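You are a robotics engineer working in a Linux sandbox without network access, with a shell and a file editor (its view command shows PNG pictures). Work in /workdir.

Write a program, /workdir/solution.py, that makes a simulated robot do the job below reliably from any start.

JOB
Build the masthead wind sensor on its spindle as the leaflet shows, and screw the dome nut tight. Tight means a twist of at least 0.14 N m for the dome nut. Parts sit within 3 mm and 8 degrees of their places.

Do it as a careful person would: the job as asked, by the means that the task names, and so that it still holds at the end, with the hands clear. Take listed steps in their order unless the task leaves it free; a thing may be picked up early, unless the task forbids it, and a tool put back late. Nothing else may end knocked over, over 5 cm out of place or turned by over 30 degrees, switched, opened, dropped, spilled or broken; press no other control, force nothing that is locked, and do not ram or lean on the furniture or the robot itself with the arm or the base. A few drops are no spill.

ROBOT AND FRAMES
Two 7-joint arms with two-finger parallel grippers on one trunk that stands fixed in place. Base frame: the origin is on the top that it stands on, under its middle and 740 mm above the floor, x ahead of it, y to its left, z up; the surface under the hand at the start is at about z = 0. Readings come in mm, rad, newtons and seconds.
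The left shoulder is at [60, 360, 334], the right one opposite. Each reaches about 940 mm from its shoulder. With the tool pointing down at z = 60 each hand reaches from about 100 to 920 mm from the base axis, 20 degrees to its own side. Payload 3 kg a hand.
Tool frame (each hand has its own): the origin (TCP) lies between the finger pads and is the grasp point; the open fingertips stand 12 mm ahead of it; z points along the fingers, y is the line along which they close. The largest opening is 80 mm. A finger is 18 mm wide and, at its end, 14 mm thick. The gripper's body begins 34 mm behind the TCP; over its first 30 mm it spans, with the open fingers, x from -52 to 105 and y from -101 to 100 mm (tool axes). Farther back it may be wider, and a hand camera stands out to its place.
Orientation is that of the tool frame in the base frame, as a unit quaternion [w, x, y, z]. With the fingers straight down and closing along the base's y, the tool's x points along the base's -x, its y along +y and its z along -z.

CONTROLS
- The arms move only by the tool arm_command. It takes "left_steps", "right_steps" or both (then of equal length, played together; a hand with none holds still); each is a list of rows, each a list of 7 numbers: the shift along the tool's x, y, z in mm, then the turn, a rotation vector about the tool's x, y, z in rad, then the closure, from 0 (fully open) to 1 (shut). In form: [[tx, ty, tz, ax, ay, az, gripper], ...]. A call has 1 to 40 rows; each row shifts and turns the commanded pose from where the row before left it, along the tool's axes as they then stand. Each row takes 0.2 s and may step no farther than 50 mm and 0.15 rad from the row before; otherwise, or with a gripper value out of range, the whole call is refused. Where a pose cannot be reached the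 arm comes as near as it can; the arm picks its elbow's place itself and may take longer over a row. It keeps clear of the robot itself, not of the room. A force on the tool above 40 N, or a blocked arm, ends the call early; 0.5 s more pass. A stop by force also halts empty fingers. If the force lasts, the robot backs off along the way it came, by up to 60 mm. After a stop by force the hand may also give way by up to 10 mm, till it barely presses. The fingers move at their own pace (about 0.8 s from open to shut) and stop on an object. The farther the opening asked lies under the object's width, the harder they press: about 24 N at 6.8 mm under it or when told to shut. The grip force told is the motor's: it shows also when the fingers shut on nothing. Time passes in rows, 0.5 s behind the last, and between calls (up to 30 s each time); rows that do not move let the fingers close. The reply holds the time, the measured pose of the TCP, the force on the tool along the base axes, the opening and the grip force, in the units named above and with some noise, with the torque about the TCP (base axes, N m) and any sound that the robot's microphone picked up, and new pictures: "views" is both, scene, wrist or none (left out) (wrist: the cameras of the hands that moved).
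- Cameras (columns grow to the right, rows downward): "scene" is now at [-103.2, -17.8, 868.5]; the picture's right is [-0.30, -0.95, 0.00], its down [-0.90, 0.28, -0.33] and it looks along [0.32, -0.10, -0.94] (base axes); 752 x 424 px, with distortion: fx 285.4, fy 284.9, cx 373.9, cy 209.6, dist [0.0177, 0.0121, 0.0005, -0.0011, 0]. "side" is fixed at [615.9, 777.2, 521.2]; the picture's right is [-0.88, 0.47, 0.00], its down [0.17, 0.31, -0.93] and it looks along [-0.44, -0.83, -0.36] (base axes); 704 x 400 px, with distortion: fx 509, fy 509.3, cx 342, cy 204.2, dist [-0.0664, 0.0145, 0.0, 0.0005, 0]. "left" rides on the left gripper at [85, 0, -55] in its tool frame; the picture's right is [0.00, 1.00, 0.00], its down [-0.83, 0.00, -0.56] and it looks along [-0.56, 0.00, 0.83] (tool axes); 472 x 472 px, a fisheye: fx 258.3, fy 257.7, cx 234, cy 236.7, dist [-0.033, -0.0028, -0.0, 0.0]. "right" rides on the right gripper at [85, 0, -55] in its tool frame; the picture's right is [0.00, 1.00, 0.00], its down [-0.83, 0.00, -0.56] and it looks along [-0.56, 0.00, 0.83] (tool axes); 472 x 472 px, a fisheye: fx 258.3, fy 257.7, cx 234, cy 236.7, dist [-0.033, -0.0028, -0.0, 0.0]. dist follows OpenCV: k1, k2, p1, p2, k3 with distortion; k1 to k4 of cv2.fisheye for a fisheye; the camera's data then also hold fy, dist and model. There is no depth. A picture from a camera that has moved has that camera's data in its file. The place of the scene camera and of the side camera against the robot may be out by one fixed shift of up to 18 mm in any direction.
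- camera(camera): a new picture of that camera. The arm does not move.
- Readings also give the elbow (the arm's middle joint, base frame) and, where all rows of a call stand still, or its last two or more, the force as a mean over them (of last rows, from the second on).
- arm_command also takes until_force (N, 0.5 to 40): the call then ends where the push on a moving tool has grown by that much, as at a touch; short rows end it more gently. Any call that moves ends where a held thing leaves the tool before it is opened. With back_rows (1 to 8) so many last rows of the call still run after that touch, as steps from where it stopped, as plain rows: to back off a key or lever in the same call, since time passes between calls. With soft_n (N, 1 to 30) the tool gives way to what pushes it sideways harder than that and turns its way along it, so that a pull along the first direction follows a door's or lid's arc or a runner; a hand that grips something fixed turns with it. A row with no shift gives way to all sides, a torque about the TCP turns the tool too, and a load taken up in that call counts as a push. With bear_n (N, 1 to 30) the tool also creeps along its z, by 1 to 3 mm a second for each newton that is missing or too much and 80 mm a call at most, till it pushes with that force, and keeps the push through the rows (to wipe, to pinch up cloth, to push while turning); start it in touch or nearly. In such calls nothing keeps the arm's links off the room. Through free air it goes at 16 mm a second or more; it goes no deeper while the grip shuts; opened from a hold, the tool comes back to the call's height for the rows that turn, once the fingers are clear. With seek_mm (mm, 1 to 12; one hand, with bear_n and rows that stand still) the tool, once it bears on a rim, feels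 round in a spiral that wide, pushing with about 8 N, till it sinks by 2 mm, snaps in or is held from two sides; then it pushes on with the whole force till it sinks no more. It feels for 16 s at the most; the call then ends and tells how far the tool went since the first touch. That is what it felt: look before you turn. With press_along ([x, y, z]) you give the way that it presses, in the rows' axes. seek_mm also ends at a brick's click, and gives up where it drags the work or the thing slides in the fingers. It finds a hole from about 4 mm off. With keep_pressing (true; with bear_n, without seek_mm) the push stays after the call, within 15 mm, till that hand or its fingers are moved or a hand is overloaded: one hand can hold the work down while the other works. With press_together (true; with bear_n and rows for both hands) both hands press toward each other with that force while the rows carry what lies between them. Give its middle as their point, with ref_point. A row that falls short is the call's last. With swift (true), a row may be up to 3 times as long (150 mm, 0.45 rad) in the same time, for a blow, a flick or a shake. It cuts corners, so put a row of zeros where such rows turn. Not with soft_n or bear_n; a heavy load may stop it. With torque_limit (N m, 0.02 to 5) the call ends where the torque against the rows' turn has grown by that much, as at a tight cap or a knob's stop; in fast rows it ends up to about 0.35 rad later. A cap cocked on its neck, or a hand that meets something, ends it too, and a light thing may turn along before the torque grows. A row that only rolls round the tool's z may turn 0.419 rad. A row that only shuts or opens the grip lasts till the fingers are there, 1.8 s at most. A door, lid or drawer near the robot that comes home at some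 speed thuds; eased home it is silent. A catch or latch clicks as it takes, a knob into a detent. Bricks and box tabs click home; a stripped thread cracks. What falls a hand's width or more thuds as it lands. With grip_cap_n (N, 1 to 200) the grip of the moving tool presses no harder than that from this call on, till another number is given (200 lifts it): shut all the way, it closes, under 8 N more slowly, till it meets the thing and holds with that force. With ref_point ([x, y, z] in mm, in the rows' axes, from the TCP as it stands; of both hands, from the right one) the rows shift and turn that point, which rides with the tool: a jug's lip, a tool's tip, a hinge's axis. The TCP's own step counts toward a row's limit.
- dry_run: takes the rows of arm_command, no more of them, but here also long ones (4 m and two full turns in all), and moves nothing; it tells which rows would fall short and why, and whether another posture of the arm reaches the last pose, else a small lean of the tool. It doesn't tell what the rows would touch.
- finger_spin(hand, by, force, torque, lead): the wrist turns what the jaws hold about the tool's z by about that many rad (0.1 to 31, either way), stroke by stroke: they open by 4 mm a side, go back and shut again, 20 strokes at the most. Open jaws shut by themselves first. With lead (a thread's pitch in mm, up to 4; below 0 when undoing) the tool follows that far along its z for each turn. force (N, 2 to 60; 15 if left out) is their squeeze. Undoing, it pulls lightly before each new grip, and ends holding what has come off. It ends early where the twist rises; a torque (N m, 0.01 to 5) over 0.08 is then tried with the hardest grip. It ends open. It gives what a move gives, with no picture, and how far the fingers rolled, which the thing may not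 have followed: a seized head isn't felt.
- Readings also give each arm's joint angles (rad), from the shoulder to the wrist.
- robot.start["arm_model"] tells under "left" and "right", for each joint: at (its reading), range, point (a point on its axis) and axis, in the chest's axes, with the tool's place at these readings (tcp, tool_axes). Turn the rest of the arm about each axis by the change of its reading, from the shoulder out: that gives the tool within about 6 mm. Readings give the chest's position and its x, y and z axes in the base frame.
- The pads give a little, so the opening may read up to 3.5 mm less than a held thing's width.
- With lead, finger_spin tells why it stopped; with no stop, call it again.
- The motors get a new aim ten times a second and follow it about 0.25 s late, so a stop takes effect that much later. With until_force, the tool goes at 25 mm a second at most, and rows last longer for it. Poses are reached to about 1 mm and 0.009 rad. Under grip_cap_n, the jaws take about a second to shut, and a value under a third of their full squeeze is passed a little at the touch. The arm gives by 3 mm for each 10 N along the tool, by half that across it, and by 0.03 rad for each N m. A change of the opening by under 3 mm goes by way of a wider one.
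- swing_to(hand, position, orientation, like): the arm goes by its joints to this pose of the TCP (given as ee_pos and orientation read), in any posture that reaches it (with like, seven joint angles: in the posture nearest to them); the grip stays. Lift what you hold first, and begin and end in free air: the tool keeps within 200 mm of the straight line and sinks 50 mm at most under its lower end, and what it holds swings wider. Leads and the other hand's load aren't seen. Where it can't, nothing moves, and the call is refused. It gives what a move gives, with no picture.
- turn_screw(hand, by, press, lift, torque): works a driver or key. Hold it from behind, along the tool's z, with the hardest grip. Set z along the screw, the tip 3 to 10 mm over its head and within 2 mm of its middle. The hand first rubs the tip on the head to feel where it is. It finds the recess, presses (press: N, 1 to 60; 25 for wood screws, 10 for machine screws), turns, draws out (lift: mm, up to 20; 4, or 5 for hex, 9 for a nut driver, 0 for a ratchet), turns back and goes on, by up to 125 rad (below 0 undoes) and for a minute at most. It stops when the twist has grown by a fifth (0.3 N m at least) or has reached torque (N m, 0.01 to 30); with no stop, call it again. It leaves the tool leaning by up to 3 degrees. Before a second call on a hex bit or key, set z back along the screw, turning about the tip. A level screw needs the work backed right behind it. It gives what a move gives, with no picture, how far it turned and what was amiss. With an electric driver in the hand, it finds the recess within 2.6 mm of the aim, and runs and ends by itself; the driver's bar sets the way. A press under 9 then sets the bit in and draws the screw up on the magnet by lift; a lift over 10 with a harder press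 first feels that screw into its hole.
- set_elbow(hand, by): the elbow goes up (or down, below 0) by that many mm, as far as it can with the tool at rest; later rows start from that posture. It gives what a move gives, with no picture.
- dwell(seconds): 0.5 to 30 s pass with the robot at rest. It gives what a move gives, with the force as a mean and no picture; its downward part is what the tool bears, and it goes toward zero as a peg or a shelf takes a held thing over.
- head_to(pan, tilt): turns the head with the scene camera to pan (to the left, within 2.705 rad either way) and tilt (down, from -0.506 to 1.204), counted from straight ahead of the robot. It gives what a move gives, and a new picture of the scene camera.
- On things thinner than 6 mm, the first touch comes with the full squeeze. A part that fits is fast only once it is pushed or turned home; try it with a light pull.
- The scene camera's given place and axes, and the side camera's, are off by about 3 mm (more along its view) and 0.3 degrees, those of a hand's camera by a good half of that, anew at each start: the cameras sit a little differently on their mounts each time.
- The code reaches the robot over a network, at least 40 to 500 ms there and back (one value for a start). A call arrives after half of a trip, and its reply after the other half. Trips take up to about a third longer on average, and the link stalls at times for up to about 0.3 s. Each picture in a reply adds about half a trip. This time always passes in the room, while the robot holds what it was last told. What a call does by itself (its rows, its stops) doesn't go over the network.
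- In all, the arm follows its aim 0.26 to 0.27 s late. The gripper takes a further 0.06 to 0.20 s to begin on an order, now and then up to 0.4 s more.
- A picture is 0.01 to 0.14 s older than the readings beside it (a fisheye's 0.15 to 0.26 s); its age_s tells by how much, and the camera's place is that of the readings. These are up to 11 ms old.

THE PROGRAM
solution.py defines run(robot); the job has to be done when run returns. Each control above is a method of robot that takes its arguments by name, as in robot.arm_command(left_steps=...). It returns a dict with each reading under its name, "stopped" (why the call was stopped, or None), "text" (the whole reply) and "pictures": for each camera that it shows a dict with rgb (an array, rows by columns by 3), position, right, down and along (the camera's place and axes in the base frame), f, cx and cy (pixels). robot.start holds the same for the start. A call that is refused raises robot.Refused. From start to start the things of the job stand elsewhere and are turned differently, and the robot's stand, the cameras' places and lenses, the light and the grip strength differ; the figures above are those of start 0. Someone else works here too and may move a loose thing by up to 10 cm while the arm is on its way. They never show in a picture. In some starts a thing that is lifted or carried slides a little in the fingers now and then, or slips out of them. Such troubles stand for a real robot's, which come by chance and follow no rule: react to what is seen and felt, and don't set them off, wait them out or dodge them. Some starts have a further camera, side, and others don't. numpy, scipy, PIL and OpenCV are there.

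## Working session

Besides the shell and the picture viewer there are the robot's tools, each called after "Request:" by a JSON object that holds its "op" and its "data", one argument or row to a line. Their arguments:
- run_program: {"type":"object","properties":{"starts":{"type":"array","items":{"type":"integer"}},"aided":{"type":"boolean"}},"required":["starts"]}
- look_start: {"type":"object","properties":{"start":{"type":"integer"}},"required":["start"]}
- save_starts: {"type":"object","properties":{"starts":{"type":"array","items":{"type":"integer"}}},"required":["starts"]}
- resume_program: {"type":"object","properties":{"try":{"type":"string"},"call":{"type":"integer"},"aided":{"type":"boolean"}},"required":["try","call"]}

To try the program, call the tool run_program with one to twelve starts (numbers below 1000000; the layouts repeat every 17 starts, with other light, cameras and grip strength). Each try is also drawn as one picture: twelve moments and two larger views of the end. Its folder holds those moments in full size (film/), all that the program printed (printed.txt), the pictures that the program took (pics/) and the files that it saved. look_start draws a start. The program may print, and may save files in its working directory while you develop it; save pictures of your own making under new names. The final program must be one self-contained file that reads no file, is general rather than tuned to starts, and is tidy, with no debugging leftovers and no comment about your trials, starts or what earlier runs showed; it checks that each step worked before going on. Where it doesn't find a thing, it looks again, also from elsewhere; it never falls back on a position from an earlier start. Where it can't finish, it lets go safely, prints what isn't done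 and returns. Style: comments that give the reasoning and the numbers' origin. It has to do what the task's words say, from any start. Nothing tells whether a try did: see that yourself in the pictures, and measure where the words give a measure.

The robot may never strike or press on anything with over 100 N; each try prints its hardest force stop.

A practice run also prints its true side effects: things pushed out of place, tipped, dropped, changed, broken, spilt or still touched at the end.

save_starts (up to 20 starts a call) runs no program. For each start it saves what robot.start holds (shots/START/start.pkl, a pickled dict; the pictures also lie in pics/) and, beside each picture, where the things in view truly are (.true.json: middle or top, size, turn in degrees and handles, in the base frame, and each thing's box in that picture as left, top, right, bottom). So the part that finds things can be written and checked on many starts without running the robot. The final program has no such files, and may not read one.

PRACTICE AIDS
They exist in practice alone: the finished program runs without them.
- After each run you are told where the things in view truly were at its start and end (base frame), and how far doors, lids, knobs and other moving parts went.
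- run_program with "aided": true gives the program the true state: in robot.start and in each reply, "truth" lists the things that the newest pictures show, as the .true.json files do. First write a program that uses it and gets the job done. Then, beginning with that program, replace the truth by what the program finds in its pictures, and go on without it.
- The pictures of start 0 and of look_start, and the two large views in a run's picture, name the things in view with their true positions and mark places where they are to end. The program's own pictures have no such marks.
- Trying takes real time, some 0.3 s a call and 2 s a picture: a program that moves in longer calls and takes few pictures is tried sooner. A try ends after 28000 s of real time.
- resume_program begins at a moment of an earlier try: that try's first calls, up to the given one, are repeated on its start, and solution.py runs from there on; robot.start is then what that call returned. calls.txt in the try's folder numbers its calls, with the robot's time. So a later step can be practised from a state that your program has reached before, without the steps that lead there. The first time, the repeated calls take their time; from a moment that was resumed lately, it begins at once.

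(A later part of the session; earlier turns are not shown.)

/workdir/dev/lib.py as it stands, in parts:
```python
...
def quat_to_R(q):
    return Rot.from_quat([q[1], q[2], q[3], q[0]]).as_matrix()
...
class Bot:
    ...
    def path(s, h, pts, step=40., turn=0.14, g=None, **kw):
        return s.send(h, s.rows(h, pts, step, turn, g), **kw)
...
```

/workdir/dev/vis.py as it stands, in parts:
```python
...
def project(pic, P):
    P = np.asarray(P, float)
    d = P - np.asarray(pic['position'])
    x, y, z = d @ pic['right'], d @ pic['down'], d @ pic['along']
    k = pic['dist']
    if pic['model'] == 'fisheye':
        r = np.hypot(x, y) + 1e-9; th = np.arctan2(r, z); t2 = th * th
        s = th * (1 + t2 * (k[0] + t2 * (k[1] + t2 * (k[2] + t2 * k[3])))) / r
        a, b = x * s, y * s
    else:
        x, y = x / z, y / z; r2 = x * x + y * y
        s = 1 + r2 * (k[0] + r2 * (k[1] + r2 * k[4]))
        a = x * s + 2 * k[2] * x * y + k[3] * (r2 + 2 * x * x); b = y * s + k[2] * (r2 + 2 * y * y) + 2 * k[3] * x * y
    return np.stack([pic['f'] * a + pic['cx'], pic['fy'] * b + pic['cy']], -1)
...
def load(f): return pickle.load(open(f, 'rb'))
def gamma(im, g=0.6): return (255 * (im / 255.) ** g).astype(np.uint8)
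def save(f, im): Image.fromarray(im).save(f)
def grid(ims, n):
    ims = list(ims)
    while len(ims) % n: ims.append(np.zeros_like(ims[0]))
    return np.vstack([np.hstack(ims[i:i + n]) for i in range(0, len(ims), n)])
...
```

View /workdir/v/a.png

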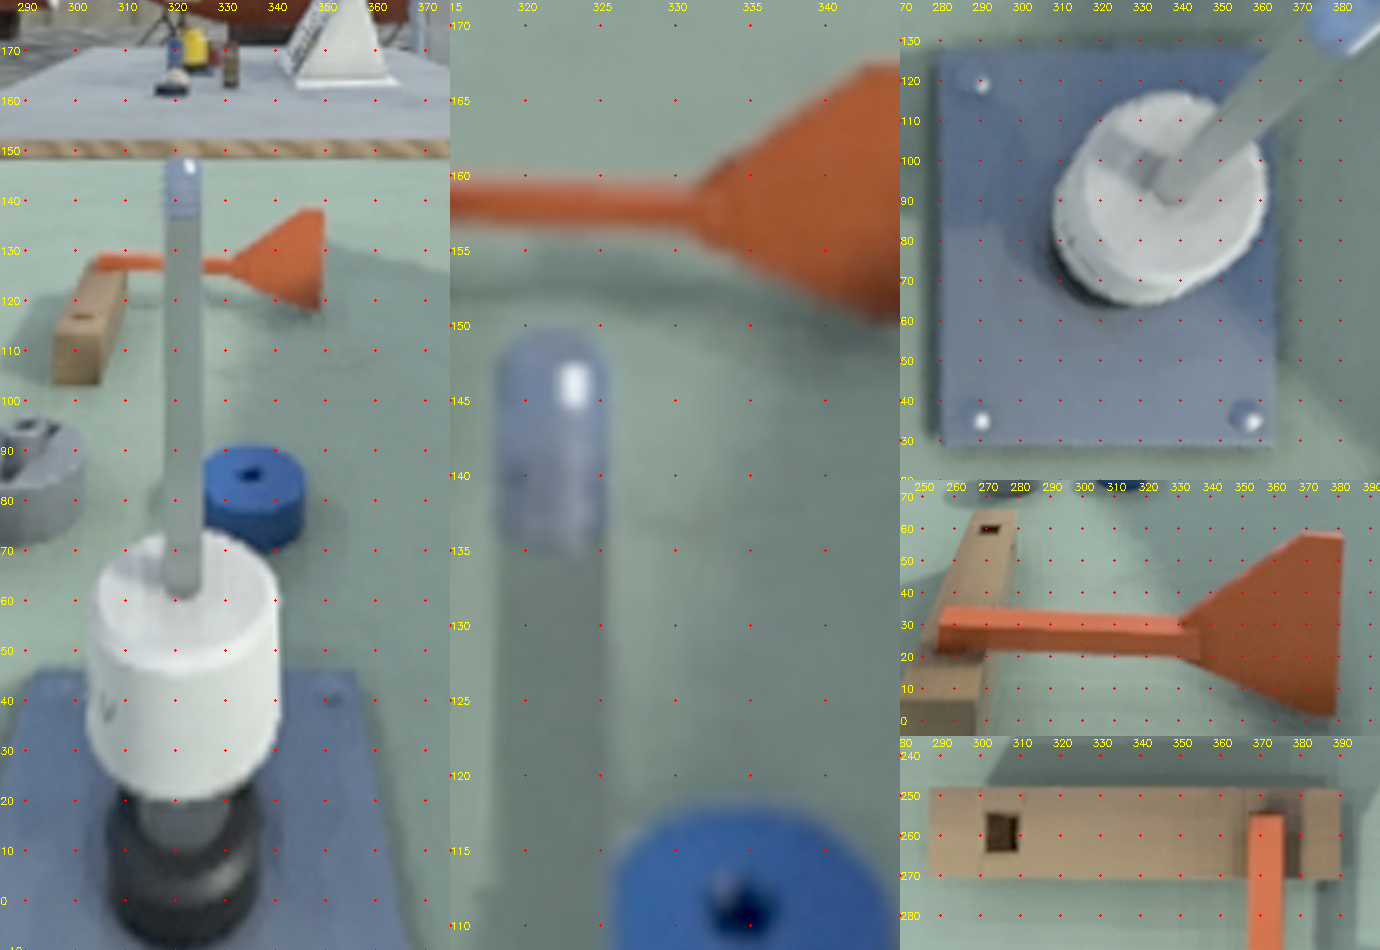

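View /workdir/v/b.png

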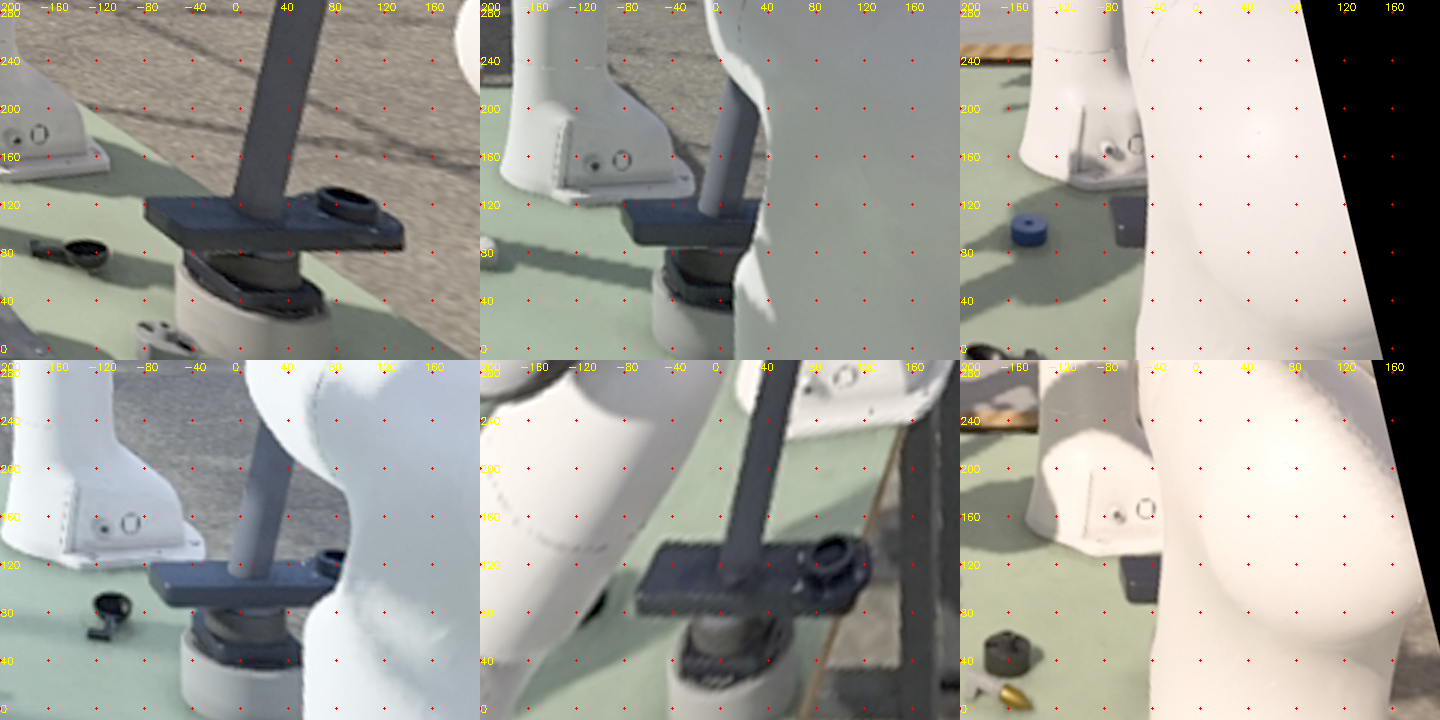

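```bash
cd /workdir
cat > dev/core.py <<'EOF'
import numpy as np, cv2
from scipy.spatial.transform import Rotation

rad, deg = np.radians, np.degrees
EX, EY, EZ = np.eye(3)
def unit(v):
    v = np.asarray(v, float)
    return v / (np.linalg.norm(v, axis=-1, keepdims=True) + 1e-12)
def rot(v):
    return cv2.Rodrigues(np.asarray(v, float))[0]
def rotvec(R):
    return Rotation.from_matrix(R).as_rotvec()
def pose(R=None, p=(0, 0, 0)):
    T = np.eye(4)
    if R is not None: T[:3, :3] = R
    T[:3, 3] = p
    return T
def shift(x, y, z): return pose(None, (x, y, z))
def turn(axis, a): return pose(rot(np.asarray(axis, float) * a))
def inv(T): return pose(T[:3, :3].T, -T[:3, :3].T @ T[:3, 3])
def apply(T, P): return np.asarray(P, float) @ T[:3, :3].T + T[:3, 3]
def twist(v): return pose(rot(v[3:]), v[:3])

class Solid:
    def __init__(s, rings, name='', flat=False, step=1.5, crease=25):
        rings = np.asarray(rings, float); K, N = rings.shape[:2]
        s.name, s.flat, s.verts = name, flat, rings.reshape(-1, 3)
        nxt = np.roll(rings, -1, 1)
        cap = unit(np.cross(rings[0] - rings[0].mean(0), nxt[0] - rings[0].mean(0)).sum(0))
        if flat:
            A, B = rings[0], nxt[0]; N1 = N2 = np.tile(cap, (N, 1)); s.planes = np.zeros((0, 4))
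        else:
            mid = s.verts.mean(0)
            side = unit(np.cross(nxt[1:] - rings[:-1], rings[1:] - nxt[:-1]))
            side *= np.sign(((rings[:-1] - mid) * side).sum(-1))[..., None]
            cap = cap * np.sign((rings[0, 0] - mid) @ cap)
            faces = np.concatenate([np.tile(cap, (1, N, 1)), side, np.tile(-cap, (1, N, 1))])
            A = np.concatenate([rings, rings[:-1]]).reshape(-1, 3)
            B = np.concatenate([nxt, rings[1:]]).reshape(-1, 3)
            N1 = np.concatenate([faces[:-1], side]).reshape(-1, 3)
            N2 = np.concatenate([faces[1:], np.roll(side, 1, 1)]).reshape(-1, 3)
            n = np.vstack([side.reshape(-1, 3), cap, -cap]); on = np.vstack([rings[:-1].reshape(-1, 3), rings[0, 0], rings[-1, 0]])
            s.planes = np.c_[n, (n * on).sum(1)]
        s.A, s.B, s.n1, s.n2 = A, B, N1, N2
        s.sharp = flat | ((N1 * N2).sum(1) < np.cos(rad(crease)))
        s.count = np.maximum(1, np.round(np.linalg.norm(B - A, axis=1) / step)).astype(int)
    def samples(s, count=None):
        c = s.count if count is None else count
        i = np.repeat(np.arange(len(c)), c); f = (np.arange(len(i)) - np.repeat(np.cumsum(c) - c, c) + .5) / c[i]
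        return s.A[i] + (s.B - s.A)[i] * f[:, None], unit(s.B - s.A)[i], s.n1[i], s.n2[i], s.sharp[i], (np.linalg.norm(s.B - s.A, axis=1) / c)[i]
    def hides(s, eye, X, inset=0.05):
        if s.flat: return np.zeros(len(X), bool)
        n, d = s.planes[:, :3], s.planes[:, 3] - inset
        a = X @ n.T - d; b = n @ eye - d
        with np.errstate(divide='ignore', invalid='ignore'):
            t = a / (a - b)
        lo = np.where((a > 0) & (b <= 0), t, 0).max(1); hi = np.where((a <= 0) & (b > 0), t, 1).min(1)
        return (lo < hi) & ~((a > 0) & (b > 0)).any(1)

def box(x, y, z, name='', **k):
    return Solid([[(x[0], y[0], h), (x[1], y[0], h), (x[1], y[1], h), (x[0], y[1], h)] for h in z], name, **k)
def lathe(profile, name='', T=None, n=36, **k):
    a = np.arange(n) * 2 * np.pi / n
    rings = np.array([np.c_[r * np.cos(a), r * np.sin(a), np.full(n, h)] for r, h in profile])
    return Solid(rings if T is None else apply(T, rings), name, flat=len(profile) == 1, **k)
def outline(points, name=''):
    return Solid([points], name, flat=True)

class Model:
    def __init__(s, solids, like=None):
        s.solids = solids
        cols = [x.samples(like.solids[i].count if like else None) for i, x in enumerate(solids)]
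        s.X, s.tan, s.n1, s.n2, s.sharp, s.length = [np.concatenate(c) for c in zip(*cols)]
        s.owner = np.concatenate([np.full(len(c[0]), i) for i, c in enumerate(cols)])
    def visible(s, eye):
        v = unit(eye - s.X); f1, f2 = (s.n1 * v).sum(1), (s.n2 * v).sum(1)
        contour = (f1 > 0) != (f2 > 0)
        i = np.flatnonzero(contour | (s.sharp & (f1 > 0.1) & (f2 > 0.1)))
        for k, solid in enumerate(s.solids):
            i = i[(s.owner[i] == k) | ~solid.hides(eye, s.X[i])]
        return i, contour[i]

class View:
    def __init__(s, pic, hand=None):
        s.rgb = np.ascontiguousarray(pic['rgb']); s.hand = hand
        s.told = pose(np.stack([pic['right'], pic['down'], pic['along']], 1), pic['position'])
        u, _, vt = np.linalg.svd(s.told[:3, :3]); s.told[:3, :3] = u @ vt
        s.T = s.told
        s.f, s.c, s.k = np.array([pic['f'], pic['fy']]), np.array([pic['cx'], pic['cy']]), np.asarray(pic['dist'], float)
        s.lab = np.sqrt(s.rgb.astype(np.float32) / 255 + 0.01)
        r, g, b = np.moveaxis(s.lab, 2, 0)
        s.feat = np.dstack([(r + g + b) / 3, 1.5 * (g - (r + b) / 2), 1.0 * (r - b)])
    def lens(s, P):
        r = np.hypot(P[..., 0], P[..., 1]) + 1e-9; th = np.arctan2(r, P[..., 2]); t2 = th * th; k = s.k
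        g = th * (1 + t2 * (k[0] + t2 * (k[1] + t2 * (k[2] + t2 * k[3])))) / r
        return P[..., :2] * g[..., None] * s.f + s.c
    def project(s, P):
        return s.lens(apply(inv(s.T), P))

def sample(img, uv):
    uv = uv.astype(np.float32)
    return cv2.remap(img, uv[..., 0], uv[..., 1], cv2.INTER_CUBIC, borderMode=cv2.BORDER_REPLICATE)

def find_edges(view, model, T, reach, hide=None):
    C = inv(view.T) @ T
    i, contour = model.visible(inv(C)[:3, 3])
    P = apply(C, model.X[i]); uv = view.lens(P)
    d = view.lens(P + 0.1 * model.tan[i] @ C[:3, :3].T) - uv
    span = np.linalg.norm(d, axis=1) * 10 * model.length[i]
    t = unit(d); n = np.c_[-t[:, 1], t[:, 0]]
    out = view.lens(P + 0.1 * unit(model.n1[i] + model.n2[i]) @ C[:3, :3].T) - uv
    n *= np.where((out * n).sum(1) < 0, -1, 1)[:, None]
    ok = (np.linalg.norm(uv - view.c, axis=1) < 262) & (uv > 6).all(1) & (uv < 465).all(1) & (span > 0.3)
    if hide is not None: ok &= ~hide(uv)
    i, contour, uv, t, n, span = i[ok], contour[ok], uv[ok], t[ok], n[ok], span[ok]
    if not len(i): return None
    off = np.arange(-reach - 1.5, reach + 1.51, 0.5)
    prof = sum(sample(view.feat, uv[:, None] + off[None, :, None] * n[:, None] + a * t[:, None]) for a in (-1.2, 0, 1.2)) / 3
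    g = np.linalg.norm(prof[:, 3:] - prof[:, :-3], axis=2); mid = (off[3:] + off[:-3]) / 2
    a, b, c = g[:, :-2], g[:, 1:-1], g[:, 2:]
    peak = (b >= a) & (b > c)
    at = mid[1:-1] + 0.25 * np.clip((a - c) / np.minimum(a - 2 * b + c, -1e-9), -1, 1)
    strength = np.where(peak, b, 0)
    return dict(i=i, uv=uv, n=n, at=at, strength=strength, span=np.minimum(span, 4), contour=contour)

def pick(e, now, sigma):
    q = e['strength'] ** 2 / (e['strength'] ** 2 + 0.035 ** 2)
    r = e['at'] - now[:, None]
    like = q * (0.3 + np.minimum(e['strength'], 0.15) / 0.15 * 0.7) / (1 + (r / sigma) ** 2) ** 2
    k = like.argmax(1); j = np.arange(len(k))
    return r[j, k], like[j, k] * e['span']
EOF
cat > dev/dims.py <<'EOF'
from core import *
def m_hub(d, k):
    s = [lathe([(d['r'], 0), (d['r'], d['h'])], 'body'), lathe([(d['rb'], d['h']), (d['rb'], d['H'])], 'boss'), lathe([(d['bore'], d['H'])], 'bore')]
    for j in range(k):
        s.append(outline(apply(turn(EZ, 2 * np.pi * j / k), [(d['s0'], -d['sw'], d['h']), (d['s1'], -d['sw'], d['h']), (d['s1'], d['sw'], d['h']), (d['s0'], d['sw'], d['h'])]), 'socket'))
    return s
def m_cup(d):
    T = shift(d['cx'], d['cy'], d['cz']) @ turn(EX, -np.pi / 2)
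    a = rad([85, 72, 60, 48, 36, 24, 12, 0])
    return [box((-d['px'], d['cx'] - d['r'] + 1), (-d['w'], d['w']), (0, d['t']), 'bar'), box((-d['px'], d['px']), (-d['w'], d['w']), (-d['pl'], 0), 'peg'),
            lathe(np.c_[d['r'] * np.cos(a), -d['dep'] * np.sin(a)], 'cup', T), lathe([(d['ri'], 0)], 'in', T)]
def m_nose(d):
    T = shift(0, 0, d['cz']) @ turn(EY, np.pi / 2)
    return [box((-d['px'], d['x0']), (-d['w'], d['w']), (0, d['t']), 'bar'), box((-d['px'], d['px']), (-d['w'], d['w']), (-d['pl'], 0), 'peg'),
            lathe([(d['r0'], d['x0']), (d['r'], d['x1']), (d['r'], d['x2']), (d['r3'], d['x3']), (d['r4'], d['x4'])], 'bullet', T, n=24, crease=50)]
def m_fin(d):
    pts = [(d['x0'], d['z0']), (d['x1'], d['z1']), (d['x2'], d['z1']), (d['x2'], d['z2']), (d['x3'], d['z2']), (d['x0'], d['z3'])]
    return [box((-d['px'], d['xb']), (-d['w'], d['w']), (0, d['t']), 'bar'), Solid([[(x, y, z) for x, z in pts] for y in (-d['th'], d['th'])], 'blade')]
def m_collar(d): return [lathe([(d['r'], 0), (d['r'], d['h'])]), lathe([(d['bore'], d['h'])])]
def m_nut(d): return [lathe([(d['r'], 0), (d['r'], d['h']), (d['r1'], d['H'])])]
def m_base(d):
    return [box((-d['a'], d['a']), (-d['b'], d['b']), (0, d['t']), 'plate'),
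            lathe([(d['r'] - d['c0'], d['z0']), (d['r'], d['z0'] + d['c0']), (d['r'], d['z1'] - d['c']), (d['r'] - d['c'], d['z1'])], 'housing'),
            lathe([(d['rs'], d['z1']), (d['rs'], d['z2']), (d['rt'], d['z3'])], 'spindle', n=24, crease=80)]
D = dict(
  vhub=(lambda d: m_hub(d, 2), dict(r=21.5, h=20, rb=7.5, H=29, bore=4.5, s0=8.6, s1=20, sw=4.7)),
  chub=(lambda d: m_hub(d, 3), dict(r=21.5, h=20, rb=7.5, H=29, bore=4.5, s0=8.6, s1=20, sw=4.7)),
  cup=(m_cup, dict(px=4.5, w=4, t=8, pl=14, cx=42.5, cy=4, cz=4, r=19.5, dep=19, ri=17.7)),
  nose=(m_nose, dict(px=4.5, w=4, t=8, pl=14, cz=4, x0=27, r0=6.5, x1=28.5, r=7.5, x2=40, r3=4.5, x3=47, r4=1.5, x4=52.5)),
  fin=(m_fin, dict(px=4.5, w=4, t=8, xb=76, x0=71, z0=0, x1=113, z1=-16, x2=119.5, z2=40, x3=110, z3=8, th=1.2)),
  collar=(m_collar, dict(r=19, h=16, bore=4.5)),
  nut=(m_nut, dict(r=18, h=17, r1=15, H=21)),
  base=(m_base, dict(a=42, b=50, t=5, r=19.5, c0=1, z0=35, z1=62, c=2, rs=4, z2=145, rt=2.5, z3=148)))
EOF
cat > dev/bundle.py <<'EOF'
from core import *
import dims, vis
class Obj:
    def __init__(s, kind, T, views, free=(1,1,1,1,1,1)):
        s.kind, s.T, s.views, s.free = kind, T, views, np.array(free, float)
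def bundle(objs, cal, fit_dims={}, sched=((8, 3), (5, 2), (3, 1), (2, .7), (2, .5)), calfree=True, verbose=True):
    hands = list(cal); names = [(k, n) for k, ns in fit_dims.items() for n in ns]
    N = 6 * len(objs) + 6 * len(hands) + len(names)
    for reach, sig in sched:
        M = {k: Model(f(d)) for k, (f, d) in dims.D.items() if any(o.kind == k for o in objs)}
        dX = {}
        for k, n in names:
            f, d = dims.D[k]; dX[k, n] = (Model(f({**d, n: d[n] + .01}), M[k]).X - M[k].X) / .01
        rows = []
        for oi, o in enumerate(objs):
            for v in o.views:
                v.T = v.told @ twist(cal[v.hand])
                e = find_edges(v, M[o.kind], o.T, reach)
                if e is None: continue
                X = M[o.kind].X[e['i']]; J = np.zeros((len(X), N))
                f = lambda Tc, To, X: ((v.lens(apply(inv(Tc) @ To, X)) - e['uv']) * e['n']).sum(1)
                for a in range(6):
                    h = 1e-3 if a < 3 else 1e-5; dv = np.eye(6)[a] * h
                    To = pose(rot(dv[3:]) @ o.T[:3, :3], o.T[:3, 3] + dv[:3])
                    J[:, 6 * oi + a] = f(v.T, To, X) / h * o.free[a]
                    if calfree: J[:, 6 * len(objs) + 6 * hands.index(v.hand) + a] = f(v.told @ twist(cal[v.hand] + dv), o.T, X) / h
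                for j, (k, n) in enumerate(names):
                    if k == o.kind: J[:, N - len(names) + j] = f(v.T, o.T, X + 1e-3 * dX[k, n][e['i']]) / 1e-3
                rows.append((e, J, o, v))
        x = np.zeros(N)
        W = np.r_[np.tile([.01] * 3 + [10] * 3, len(objs)), np.tile([.25] * 3 + [1e5] * 3, len(hands)), np.full(len(names), 2.)]
        x0 = np.r_[np.zeros(6 * len(objs)), -np.concatenate([cal[h] for h in hands]), np.zeros(len(names))]
        for it in range(8):
            H = np.diag(W); g = W * (x0 - x)
            for e, J, o, v in rows:
                r, w = pick(e, J @ x, sig); w = w / 2
                H = H + J.T @ (J * w[:, None]); g = g + J.T @ (w * r)
            x = x + np.linalg.solve(H, g)
        for oi, o in enumerate(objs):
            dv = x[6 * oi:6 * oi + 6]; o.T = pose(rot(dv[3:]) @ o.T[:3, :3], o.T[:3, 3] + dv[:3])
        for hi, h in enumerate(hands): cal[h] = cal[h] + x[6 * len(objs) + 6 * hi:][:6]
        for j, (k, n) in enumerate(names): dims.D[k][1][n] += x[N - len(names) + j]
    for o in objs:
        for v in o.views: v.T = v.told @ twist(cal[v.hand])
    if verbose:
        for h in hands: print(h, cal[h][:3].round(2), deg(cal[h][3:]).round(2))
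        for o in objs: print(o.kind, o.T[:3, 3].round(2), Rotation.from_matrix(o.T[:3, :3]).as_euler('ZYX', degrees=True).round(1))
        for k in fit_dims: print(k, {n: round(float(x), 2) for n, x in dims.D[k][1].items()})
    return rows, x
def overlay(v, model, T, n=300, margin=1.15, g=.55):
    i, _ = model.visible(apply(inv(T), v.T[:3, 3])); uv = v.project(apply(T, model.X[i]))
    c = (uv.max(0) + uv.min(0)) / 2; w = (uv.max(0) - uv.min(0)).max() * margin; s = n / w
    A = np.array([[-s, 0, n / 2 + s * c[0]], [0, -s, n / 2 + s * c[1]]])
    im = vis.gamma(cv2.warpAffine(v.rgb, A, (n, n), flags=cv2.INTER_CUBIC), g).copy()
    for p in uv @ A[:, :2].T + A[:, 2]: cv2.circle(im, (int(p[0] * 16), int(p[1] * 16)), 10, (255, 0, 0), -1, cv2.LINE_AA, 4)
    return im
EOF
cat > /tmp/f.py <<'EOF'
import sys; sys.path.insert(0,'dev')
from bundle import *
D='runs/003_start7/'
R='cup chub nut rack sp_0 sp_1 sp_2'.split()
V=lambda *fs:[View(vis.load(D+f+'.pkl'),'right' if any(f.startswith(r) for r in R) else 'left') for f in fs]
Y=lambda a:turn(EZ,rad(a))
up=(1,1,0,0,0,1); rnd=(1,1,0,0,0,0)
objs=[Obj('vhub',shift(258,204,0)@Y(75),V('vhub_0','vhub_1','col_0','fin_2'),up),
Obj('chub',shift(114,-92,0)@Y(18),V('chub_0','chub_1'),up),
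Obj('cup',shift(372,-312,7)@Y(36)@turn(EY,rad(-18))@turn(EX,rad(90))@shift(-28.7,5.5,-4),V('cup_0','cup_1','cup_2','cup_3')),
Obj('nose',shift(151,26,7)@Y(176)@turn(EY,rad(16))@shift(-24,0,1.2),V('nose_0','nose_1','nose_2')),
Obj('fin',shift(318,372,34)@turn(EY,rad(2))@shift(-57.5,0,-12),V('fin_0','fin_1','fin_2')),
Obj('collar',shift(336,198,0),V('col_0','vhub_0','vhub_1','fin_2'),rnd),
Obj('nut',shift(205,-57,0),V('nut_0','chub_0'),rnd),
Obj('base',shift(322,78,0),V('sp_0','sp_1','sp_2','sp_3'),rnd)]
cal={'left':np.zeros(6),'right':np.zeros(6)}
bundle(objs,cal,verbose=False)
bundle(objs,cal,{k:list(dims.D[k][1]) for k in dims.D},sched=[(5,2),(4,1.5),(3,1),(3,1),(2,.7),(2,.7),(2,.5)])
ims=[overlay(v,Model(dims.D[o.kind][0](dims.D[o.kind][1])),o.T) for o in objs for v in o.views[:(3 if o.kind in('cup','nose','fin','base') else 2)]]
vis.save('v/a.png',vis.grid(ims,5))
EOF
time python3 /tmp/f.py
```

```text
left [-0.08  0.9  -0.47] [-0.24  0.   -0.12]
right [ 0.87 -0.45 -1.33] [0.03 0.21 0.01]
vhub [258.94 203.76   0.  ] [75.  0.  0.]
chub [114.65 -92.98   0.  ] [18.1  0.   0. ]
cup [ 346.65 -326.57    6.24] [ 36.  -13.7  87.7]
nose [173.2   23.38  14.61] [174.7  15.    0.5]
fin [259.79 371.03  26.92] [-0.   2.2 -2.4]
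collar [336.67 196.94   0.  ] [0. 0. 0.]
nut [205.88 -58.01   0.  ] [0. 0. 0.]
base [320.24  78.94   0.  ] [0. 0. 0.]
vhub {'r': 21.31, 'h': 19.93, 'rb': 7.57, 'H': 28.83, 'bore': 4.11, 's0': 8.03, 's1': 19.28, 'sw': 4.76}
chub {'r': 21.17, 'h': 20.09, 'rb': 7.77, 'H': 28.91, 'bore': 4.15, 's0': 7.58, 's1': 19.43, 'sw': 4.92}
cup {'px': 4.4, 'w': 3.07, 't': 7.71, 'pl': 13.98, 'cx': 42.04, 'cy': 3.9, 'cz': 3.89, 'r': 18.76, 'dep': 17.91, 'ri': 17.0}
nose {'px': 4.5, 'w': 4.03, 't': 7.27, 'pl': 12.62, 'cz': 2.8, 'x0': 26.1, 'r0': 7.66, 'x1': 28.21, 'r': 7.14, 'x2': 39.6, 'r3': 4.23, 'x3': 46.54, 'r4': 1.73, 'x4': 51.88}
fin {'px': 3.76, 'w': 3.91, 't': 6.85, 'xb': 77.65, 'x0': 70.66, 'z0': -3.87, 'x1': 112.06, 'z1': -20.85, 'x2': 120.25, 'z2': 38.06, 'x3': 108.15, 'z3': 9.88, 'th': 0.12}
collar {'r': 18.85, 'h': 15.89, 'bore': 3.97}
nut {'r': 18.28, 'h': 12.57, 'r1': 15.12, 'H': 17.89}
base {'a': 41.88, 'b': 49.56, 't': 5.27, 'r': 19.14, 'c0': 2.05, 'z0': 36.1, 'z1': 62.75, 'c': 2.01, 'rs': 3.86, 'z2': 145.6, 'rt': 3.32, 'z3': 147.74}
real	0m10.490s
user	0m11.937s
sys	0m0.703s
```

View /workdir/v/a.png

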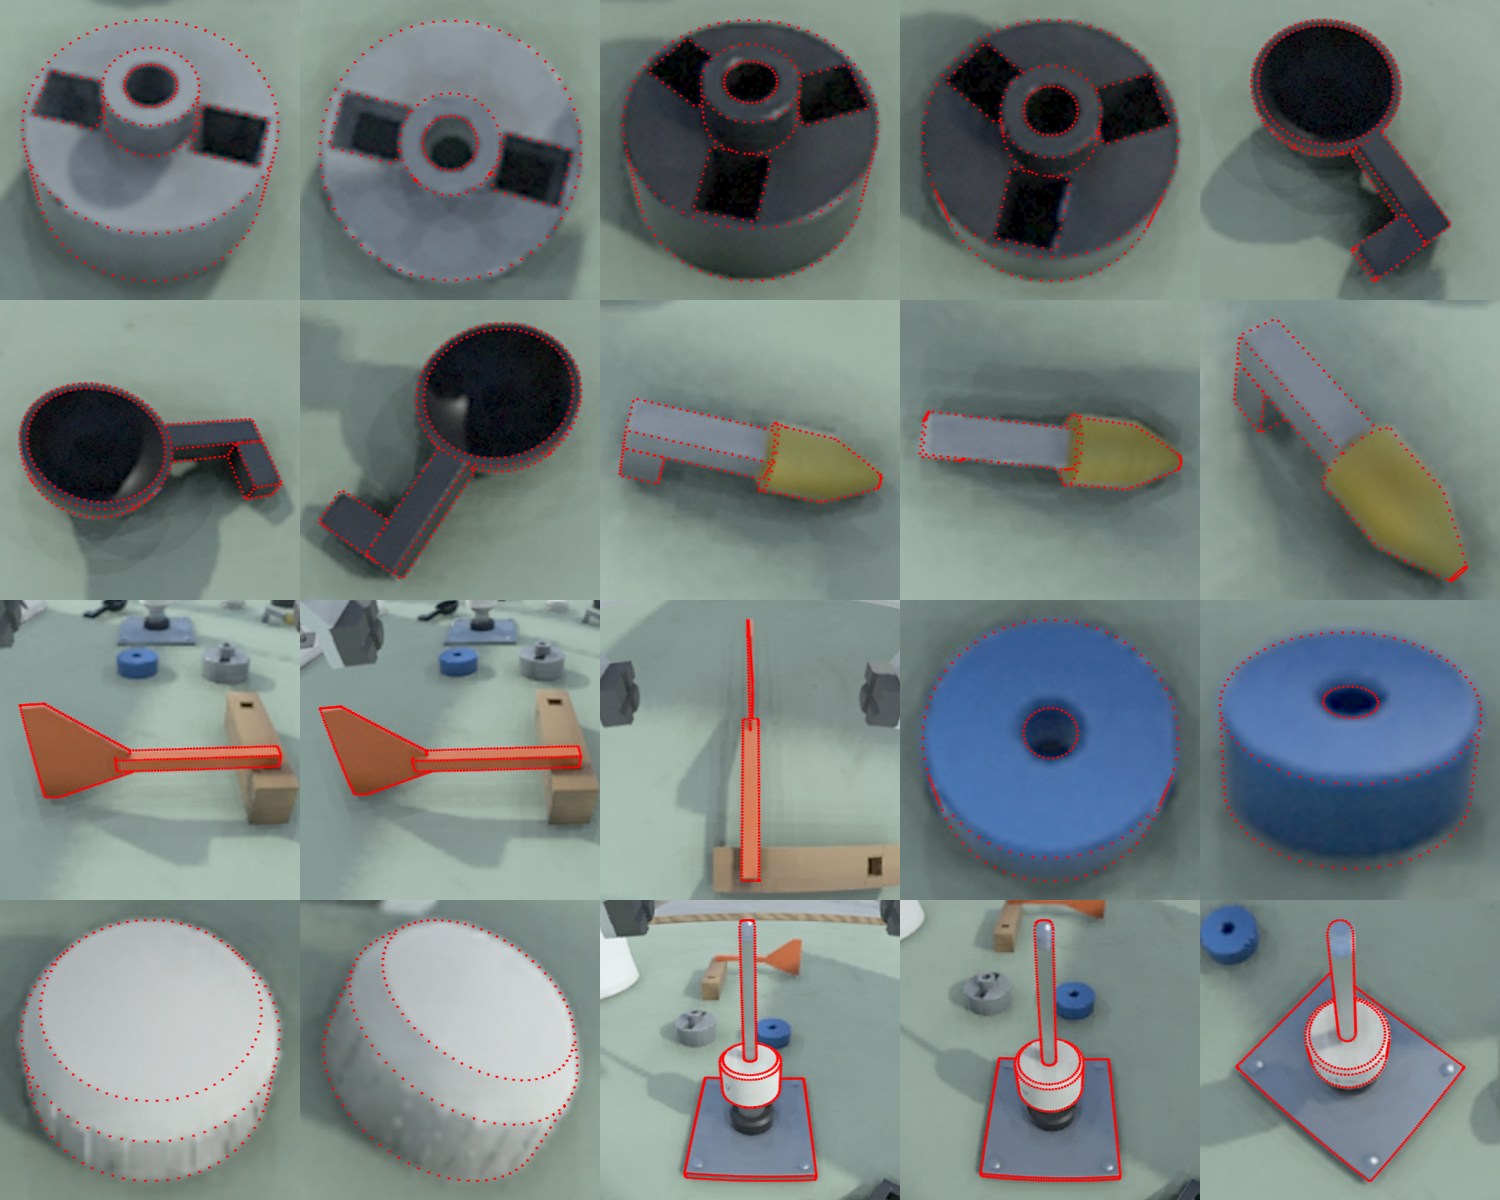

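```bash
cd /workdir
cat > dev/kin.py <<'EOF'
from core import *
class Arm:
    def __init__(s, model, chest, side):
        s.at, (s.lo, s.hi) = np.array(model['at']), np.array(model['range']).T
        s.point, s.axis = apply(chest, model['point']), unit(np.array(model['axis']) @ chest[:3, :3].T)
        s.tool = chest @ pose(np.array(model['tool_axes']).T, model['tcp'])
        s.K = np.cross(np.eye(3), s.axis[:, None])
        s.K2 = s.K @ s.K
        P, A = s.point, s.axis
        up, fore, out = unit(P[2] - P[1]), A[4] * np.sign(A[4] @ (P[4] - P[3])), -side * A[5]
        z = s.tool[:3, 2]; tcp = s.tool[:3, 3]
        balls = [(0, P[1] + 60 * A[1], 72), (0, P[1] - 60 * A[1], 72), (1, P[1] + 110 * up, 66), (1, P[1] + 200 * up, 66),
                 (2, P[1] + 265 * up, 66), (2, P[3] + 55 * A[3], 62), (2, P[3] - 55 * A[3], 62),
                 (3, P[4] - 325 * fore, 66), (4, P[4] - 260 * fore, 62), (4, P[4] - 200 * fore + 15 * out, 62),
                 (4, P[4] - 140 * fore + 65 * out, 48), (4, P[4] - 70 * fore + 85 * out, 45), (4, P[4] + 75 * out, 60),
                 (5, P[4], 60), (5, tcp - 207 * z, 52), (5, tcp - 250 * z, 54), (6, tcp - 160 * z, 48)]
        s.link, s.centre, s.radius = [np.array(c) for c in zip(*balls)]
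    def frames(s, q):
        d = (np.atleast_2d(q) - s.at)[..., None, None]
        Rj = np.eye(3) + np.sin(d) * s.K + (1 - np.cos(d)) * s.K2
        F = np.zeros(Rj.shape[:2] + (4, 4)); F[..., 3, 3] = 1
        F[..., :3, :3] = Rj; F[..., :3, 3] = s.point - (Rj @ s.point[..., None])[..., 0]
        for j in range(1, 7): F[:, j] = F[:, j - 1] @ F[:, j]
        return F
    def fk(s, q):
        return s.frames(q)[:, 6] @ s.tool
    def balls(s, q):
        F = s.frames(q)[:, s.link]
        return (F[..., :3, :3] @ s.centre[..., None])[..., 0] + F[..., :3, 3]
    def ik(s, T, q, rounds=30, centre=0.0):
        q = np.array(np.atleast_2d(q), float); T = T.reshape(-1, 4, 4)
        for it in range(rounds + 1):
            F = s.frames(q); now = F[:, 6] @ s.tool
            e = np.c_[(T[:, :3, 3] - now[:, :3, 3]) / 300, Rotation.from_matrix(T[:, :3, :3] @ now[:, :3, :3].transpose(0, 2, 1), assume_valid=True).as_rotvec() if False else Rotation.from_matrix(T[:, :3, :3] @ now[:, :3, :3].transpose(0, 2, 1)).as_rotvec()]
            err = np.linalg.norm(e, axis=1)
            if it == rounds or (err.max() < 1e-4 and not centre): break
            ax = (F[..., :3, :3] @ s.axis[..., None])[..., 0]; pt = (F[..., :3, :3] @ s.point[..., None])[..., 0] + F[..., :3, 3]
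            J = np.concatenate([np.cross(ax, now[:, None, :3, 3] - pt) / 300, ax], 2).transpose(0, 2, 1)
            e *= np.minimum(1, 0.5 / (err + 1e-9))[:, None]
            push = 0 * q
            if centre and it < rounds - 4:
                push = centre * (np.exp((s.lo - q) / 0.25) - np.exp((q - s.hi) / 0.25))
            free = np.ones_like(q)
            for _ in range(2):
                Jf = J * free[:, None]
                rhs = e - (Jf @ push[..., None])[..., 0]
                dq = free * push + (Jf.transpose(0, 2, 1) @ np.linalg.solve(Jf @ Jf.transpose(0, 2, 1) + 1e-3 * np.eye(6), rhs[..., None]))[..., 0]
                free = free * ~(((q >= s.hi) & (dq > 0)) | ((q <= s.lo) & (dq < 0)))
                if free.all(): break
            q = np.clip(q + dq * np.minimum(1, 0.5 / (np.abs(dq).max(1) + 1e-9))[:, None], s.lo, s.hi)
        return q, err
    def margin(s, q):
        return np.minimum(q - s.lo, s.hi - q).min(-1)
def arms_of(start):
    chest = pose(np.array(start['chest axes']).T, start['chest position'])
    return {h: Arm(start['arm_model'][h], chest, sg) for h, sg in (('left', 1), ('right', -1))}
EOF
cat > /tmp/k.py <<'EOF'
import sys; sys.path.insert(0,'dev')
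from kin import *
import vis, glob, lib
st=vis.load('shots/7/start.pkl'); A=arms_of(st)
prev={h:(np.array(st[h+'_joint angles']),pose(lib.quat_to_R(st[h+'_orientation']),st[h+'_ee_pos'])) for h in A}
for f in 'cup_0 cup_1 cup_2 cup_3 chub_0 chub_1 nut_0 sp_0 sp_1 sp_2 rack_0 vhub_0 vhub_1 col_0 fin_0 fin_1 fin_2 nose_0 nose_1 nose_2 sp_3'.split():
    s=vis.load('runs/003_start7/'+f+'.pkl')['state']; h='right' if f in 'cup_0 cup_1 cup_2 cup_3 chub_0 chub_1 nut_0 sp_0 sp_1 sp_2 rack_0' else 'left'
    q=np.array(s[h+'_joint angles']); T=pose(lib.quat_to_R(s[h+'_orientation']),s[h+'_ee_pos']); F=A[h].fk(q)[0]
    q0,T0=prev[h]; w=rotvec(T0[:3,:3].T@T[:3,:3]); qq=q0
    for a in np.linspace(0,1,20): qq,err=A[h].ik(pose(T0[:3,:3]@rot(w*a),T0[:3,3]*(1-a)+a*T[:3,3]),qq,5)
    print(f,(F[:3,3]-T[:3,3]).round(1),deg(rotvec(F[:3,:3]@T[:3,:3].T)).round(2),'pred-q',(qq[0]-q).round(2))
    prev[h]=(q,T)
EOF
python3 /tmp/k.py
```

```text
cup_0 [-0.3  0.2 -0.1] [0.   0.06 0.06] pred-q [ 0. -0. -0. -0.  0. -0. -0.]
cup_1 [-0.4  0.2  0. ] [-0.05  0.04  0.1 ] pred-q [-0.01  0.    0.01 -0.    0.01 -0.   -0.  ]
cup_2 [ 1.1 -0.6  0.4] [-0.01 -0.12 -0.24] pred-q [-0.01  0.    0.01  0.   -0.    0.    0.  ]
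cup_3 [0.3 0.2 0. ] [0.03 0.02 0.02] pred-q [-0.01 -0.    0.01  0.   -0.    0.    0.  ]
chub_0 [-0.4 -0.2 -0.1] [ 0.03 -0.01  0.09] pred-q [ 0.03  0.01 -0.04  0.   -0.05 -0.    0.03]
chub_1 [0.3 0.1 0.3] [-0.   -0.04  0.08] pred-q [ 0.04 -0.03 -0.02 -0.01  0.07  0.02 -0.05]
nut_0 [-0.  -0.5 -0. ] [ 0.02 -0.03  0.16] pred-q [-1.17 -0.42  1.53 -0.01  1.4   0.02 -1.  ]
sp_0 [1.4 0.  0.7] [ 0.11  0.01 -0.04] pred-q [-1.14  0.4   0.89  0.09 -1.48 -0.19  1.09]
sp_1 [-0.4  0.3  0.2] [0.02 0.07 0.03] pred-q [-0.  0.  0.  0. -0. -0. -0.]
sp_2 [-0.4 -0.3 -0.1] [-0.01  0.05  0.09] pred-q [-0.  0.  0. -0. -0. -0.  0.]
rack_0 [-0.   0.1 -0.1] [0.08 0.04 0.14] pred-q [ 0.01 -0.   -0.01  0.   -0.   -0.    0.  ]
vhub_0 [-0.1  0.7 -0.1] [0.08 0.01 0.04] pred-q [-0.13  0.87 -0.13  0.06 -0.61 -0.82  0.25]
vhub_1 [ 0.2 -0.4  0.1] [ 0.17 -0.06 -0.07] pred-q [ 0.02 -0.06 -0.01 -0.    0.04  0.06 -0.02]
col_0 [-0.1 -0.7  0.1] [-0.1   0.05 -0.1 ] pred-q [ 0. -0. -0.  0.  0.  0.  0.]
fin_0 [-0.2 -0.7 -0.2] [-0.07  0.04 -0.13] pred-q [-0.56 -0.33  0.63 -0.05  0.34  0.34 -0.22]
fin_1 [-0.1 -0.1  0.2] [ 0.07 -0.05  0.1 ] pred-q [ 0.04  0.19 -0.08  0.   -0.08 -0.18  0.02]
fin_2 [0.1 0.2 0.4] [ 0.   -0.03  0.06] pred-q [-0.01  0.09 -0.    0.01 -0.04 -0.08  0.02]
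nose_0 [-0.3 -0.3  0.2] [-0.    0.06 -0.11] pred-q [ 0.78 -1.12 -0.58 -0.1   0.97  1.03 -0.46]
nose_1 [0.3 0.1 0.2] [ 0.01  0.02 -0.07] pred-q [ 0.06 -0.03 -0.05 -0.    0.06  0.02 -0.04]
nose_2 [0.1 0.1 0. ] [ 0.09 -0.03 -0.02] pred-q [ 0.12 -0.03 -0.06 -0.05  0.31  0.03 -0.25]
sp_3 [ 0.1  0.5 -0. ] [0.11 0.03 0.  ] pred-q [ 0.12  0.32 -0.11  0.   -0.14 -0.33  0.02]
```

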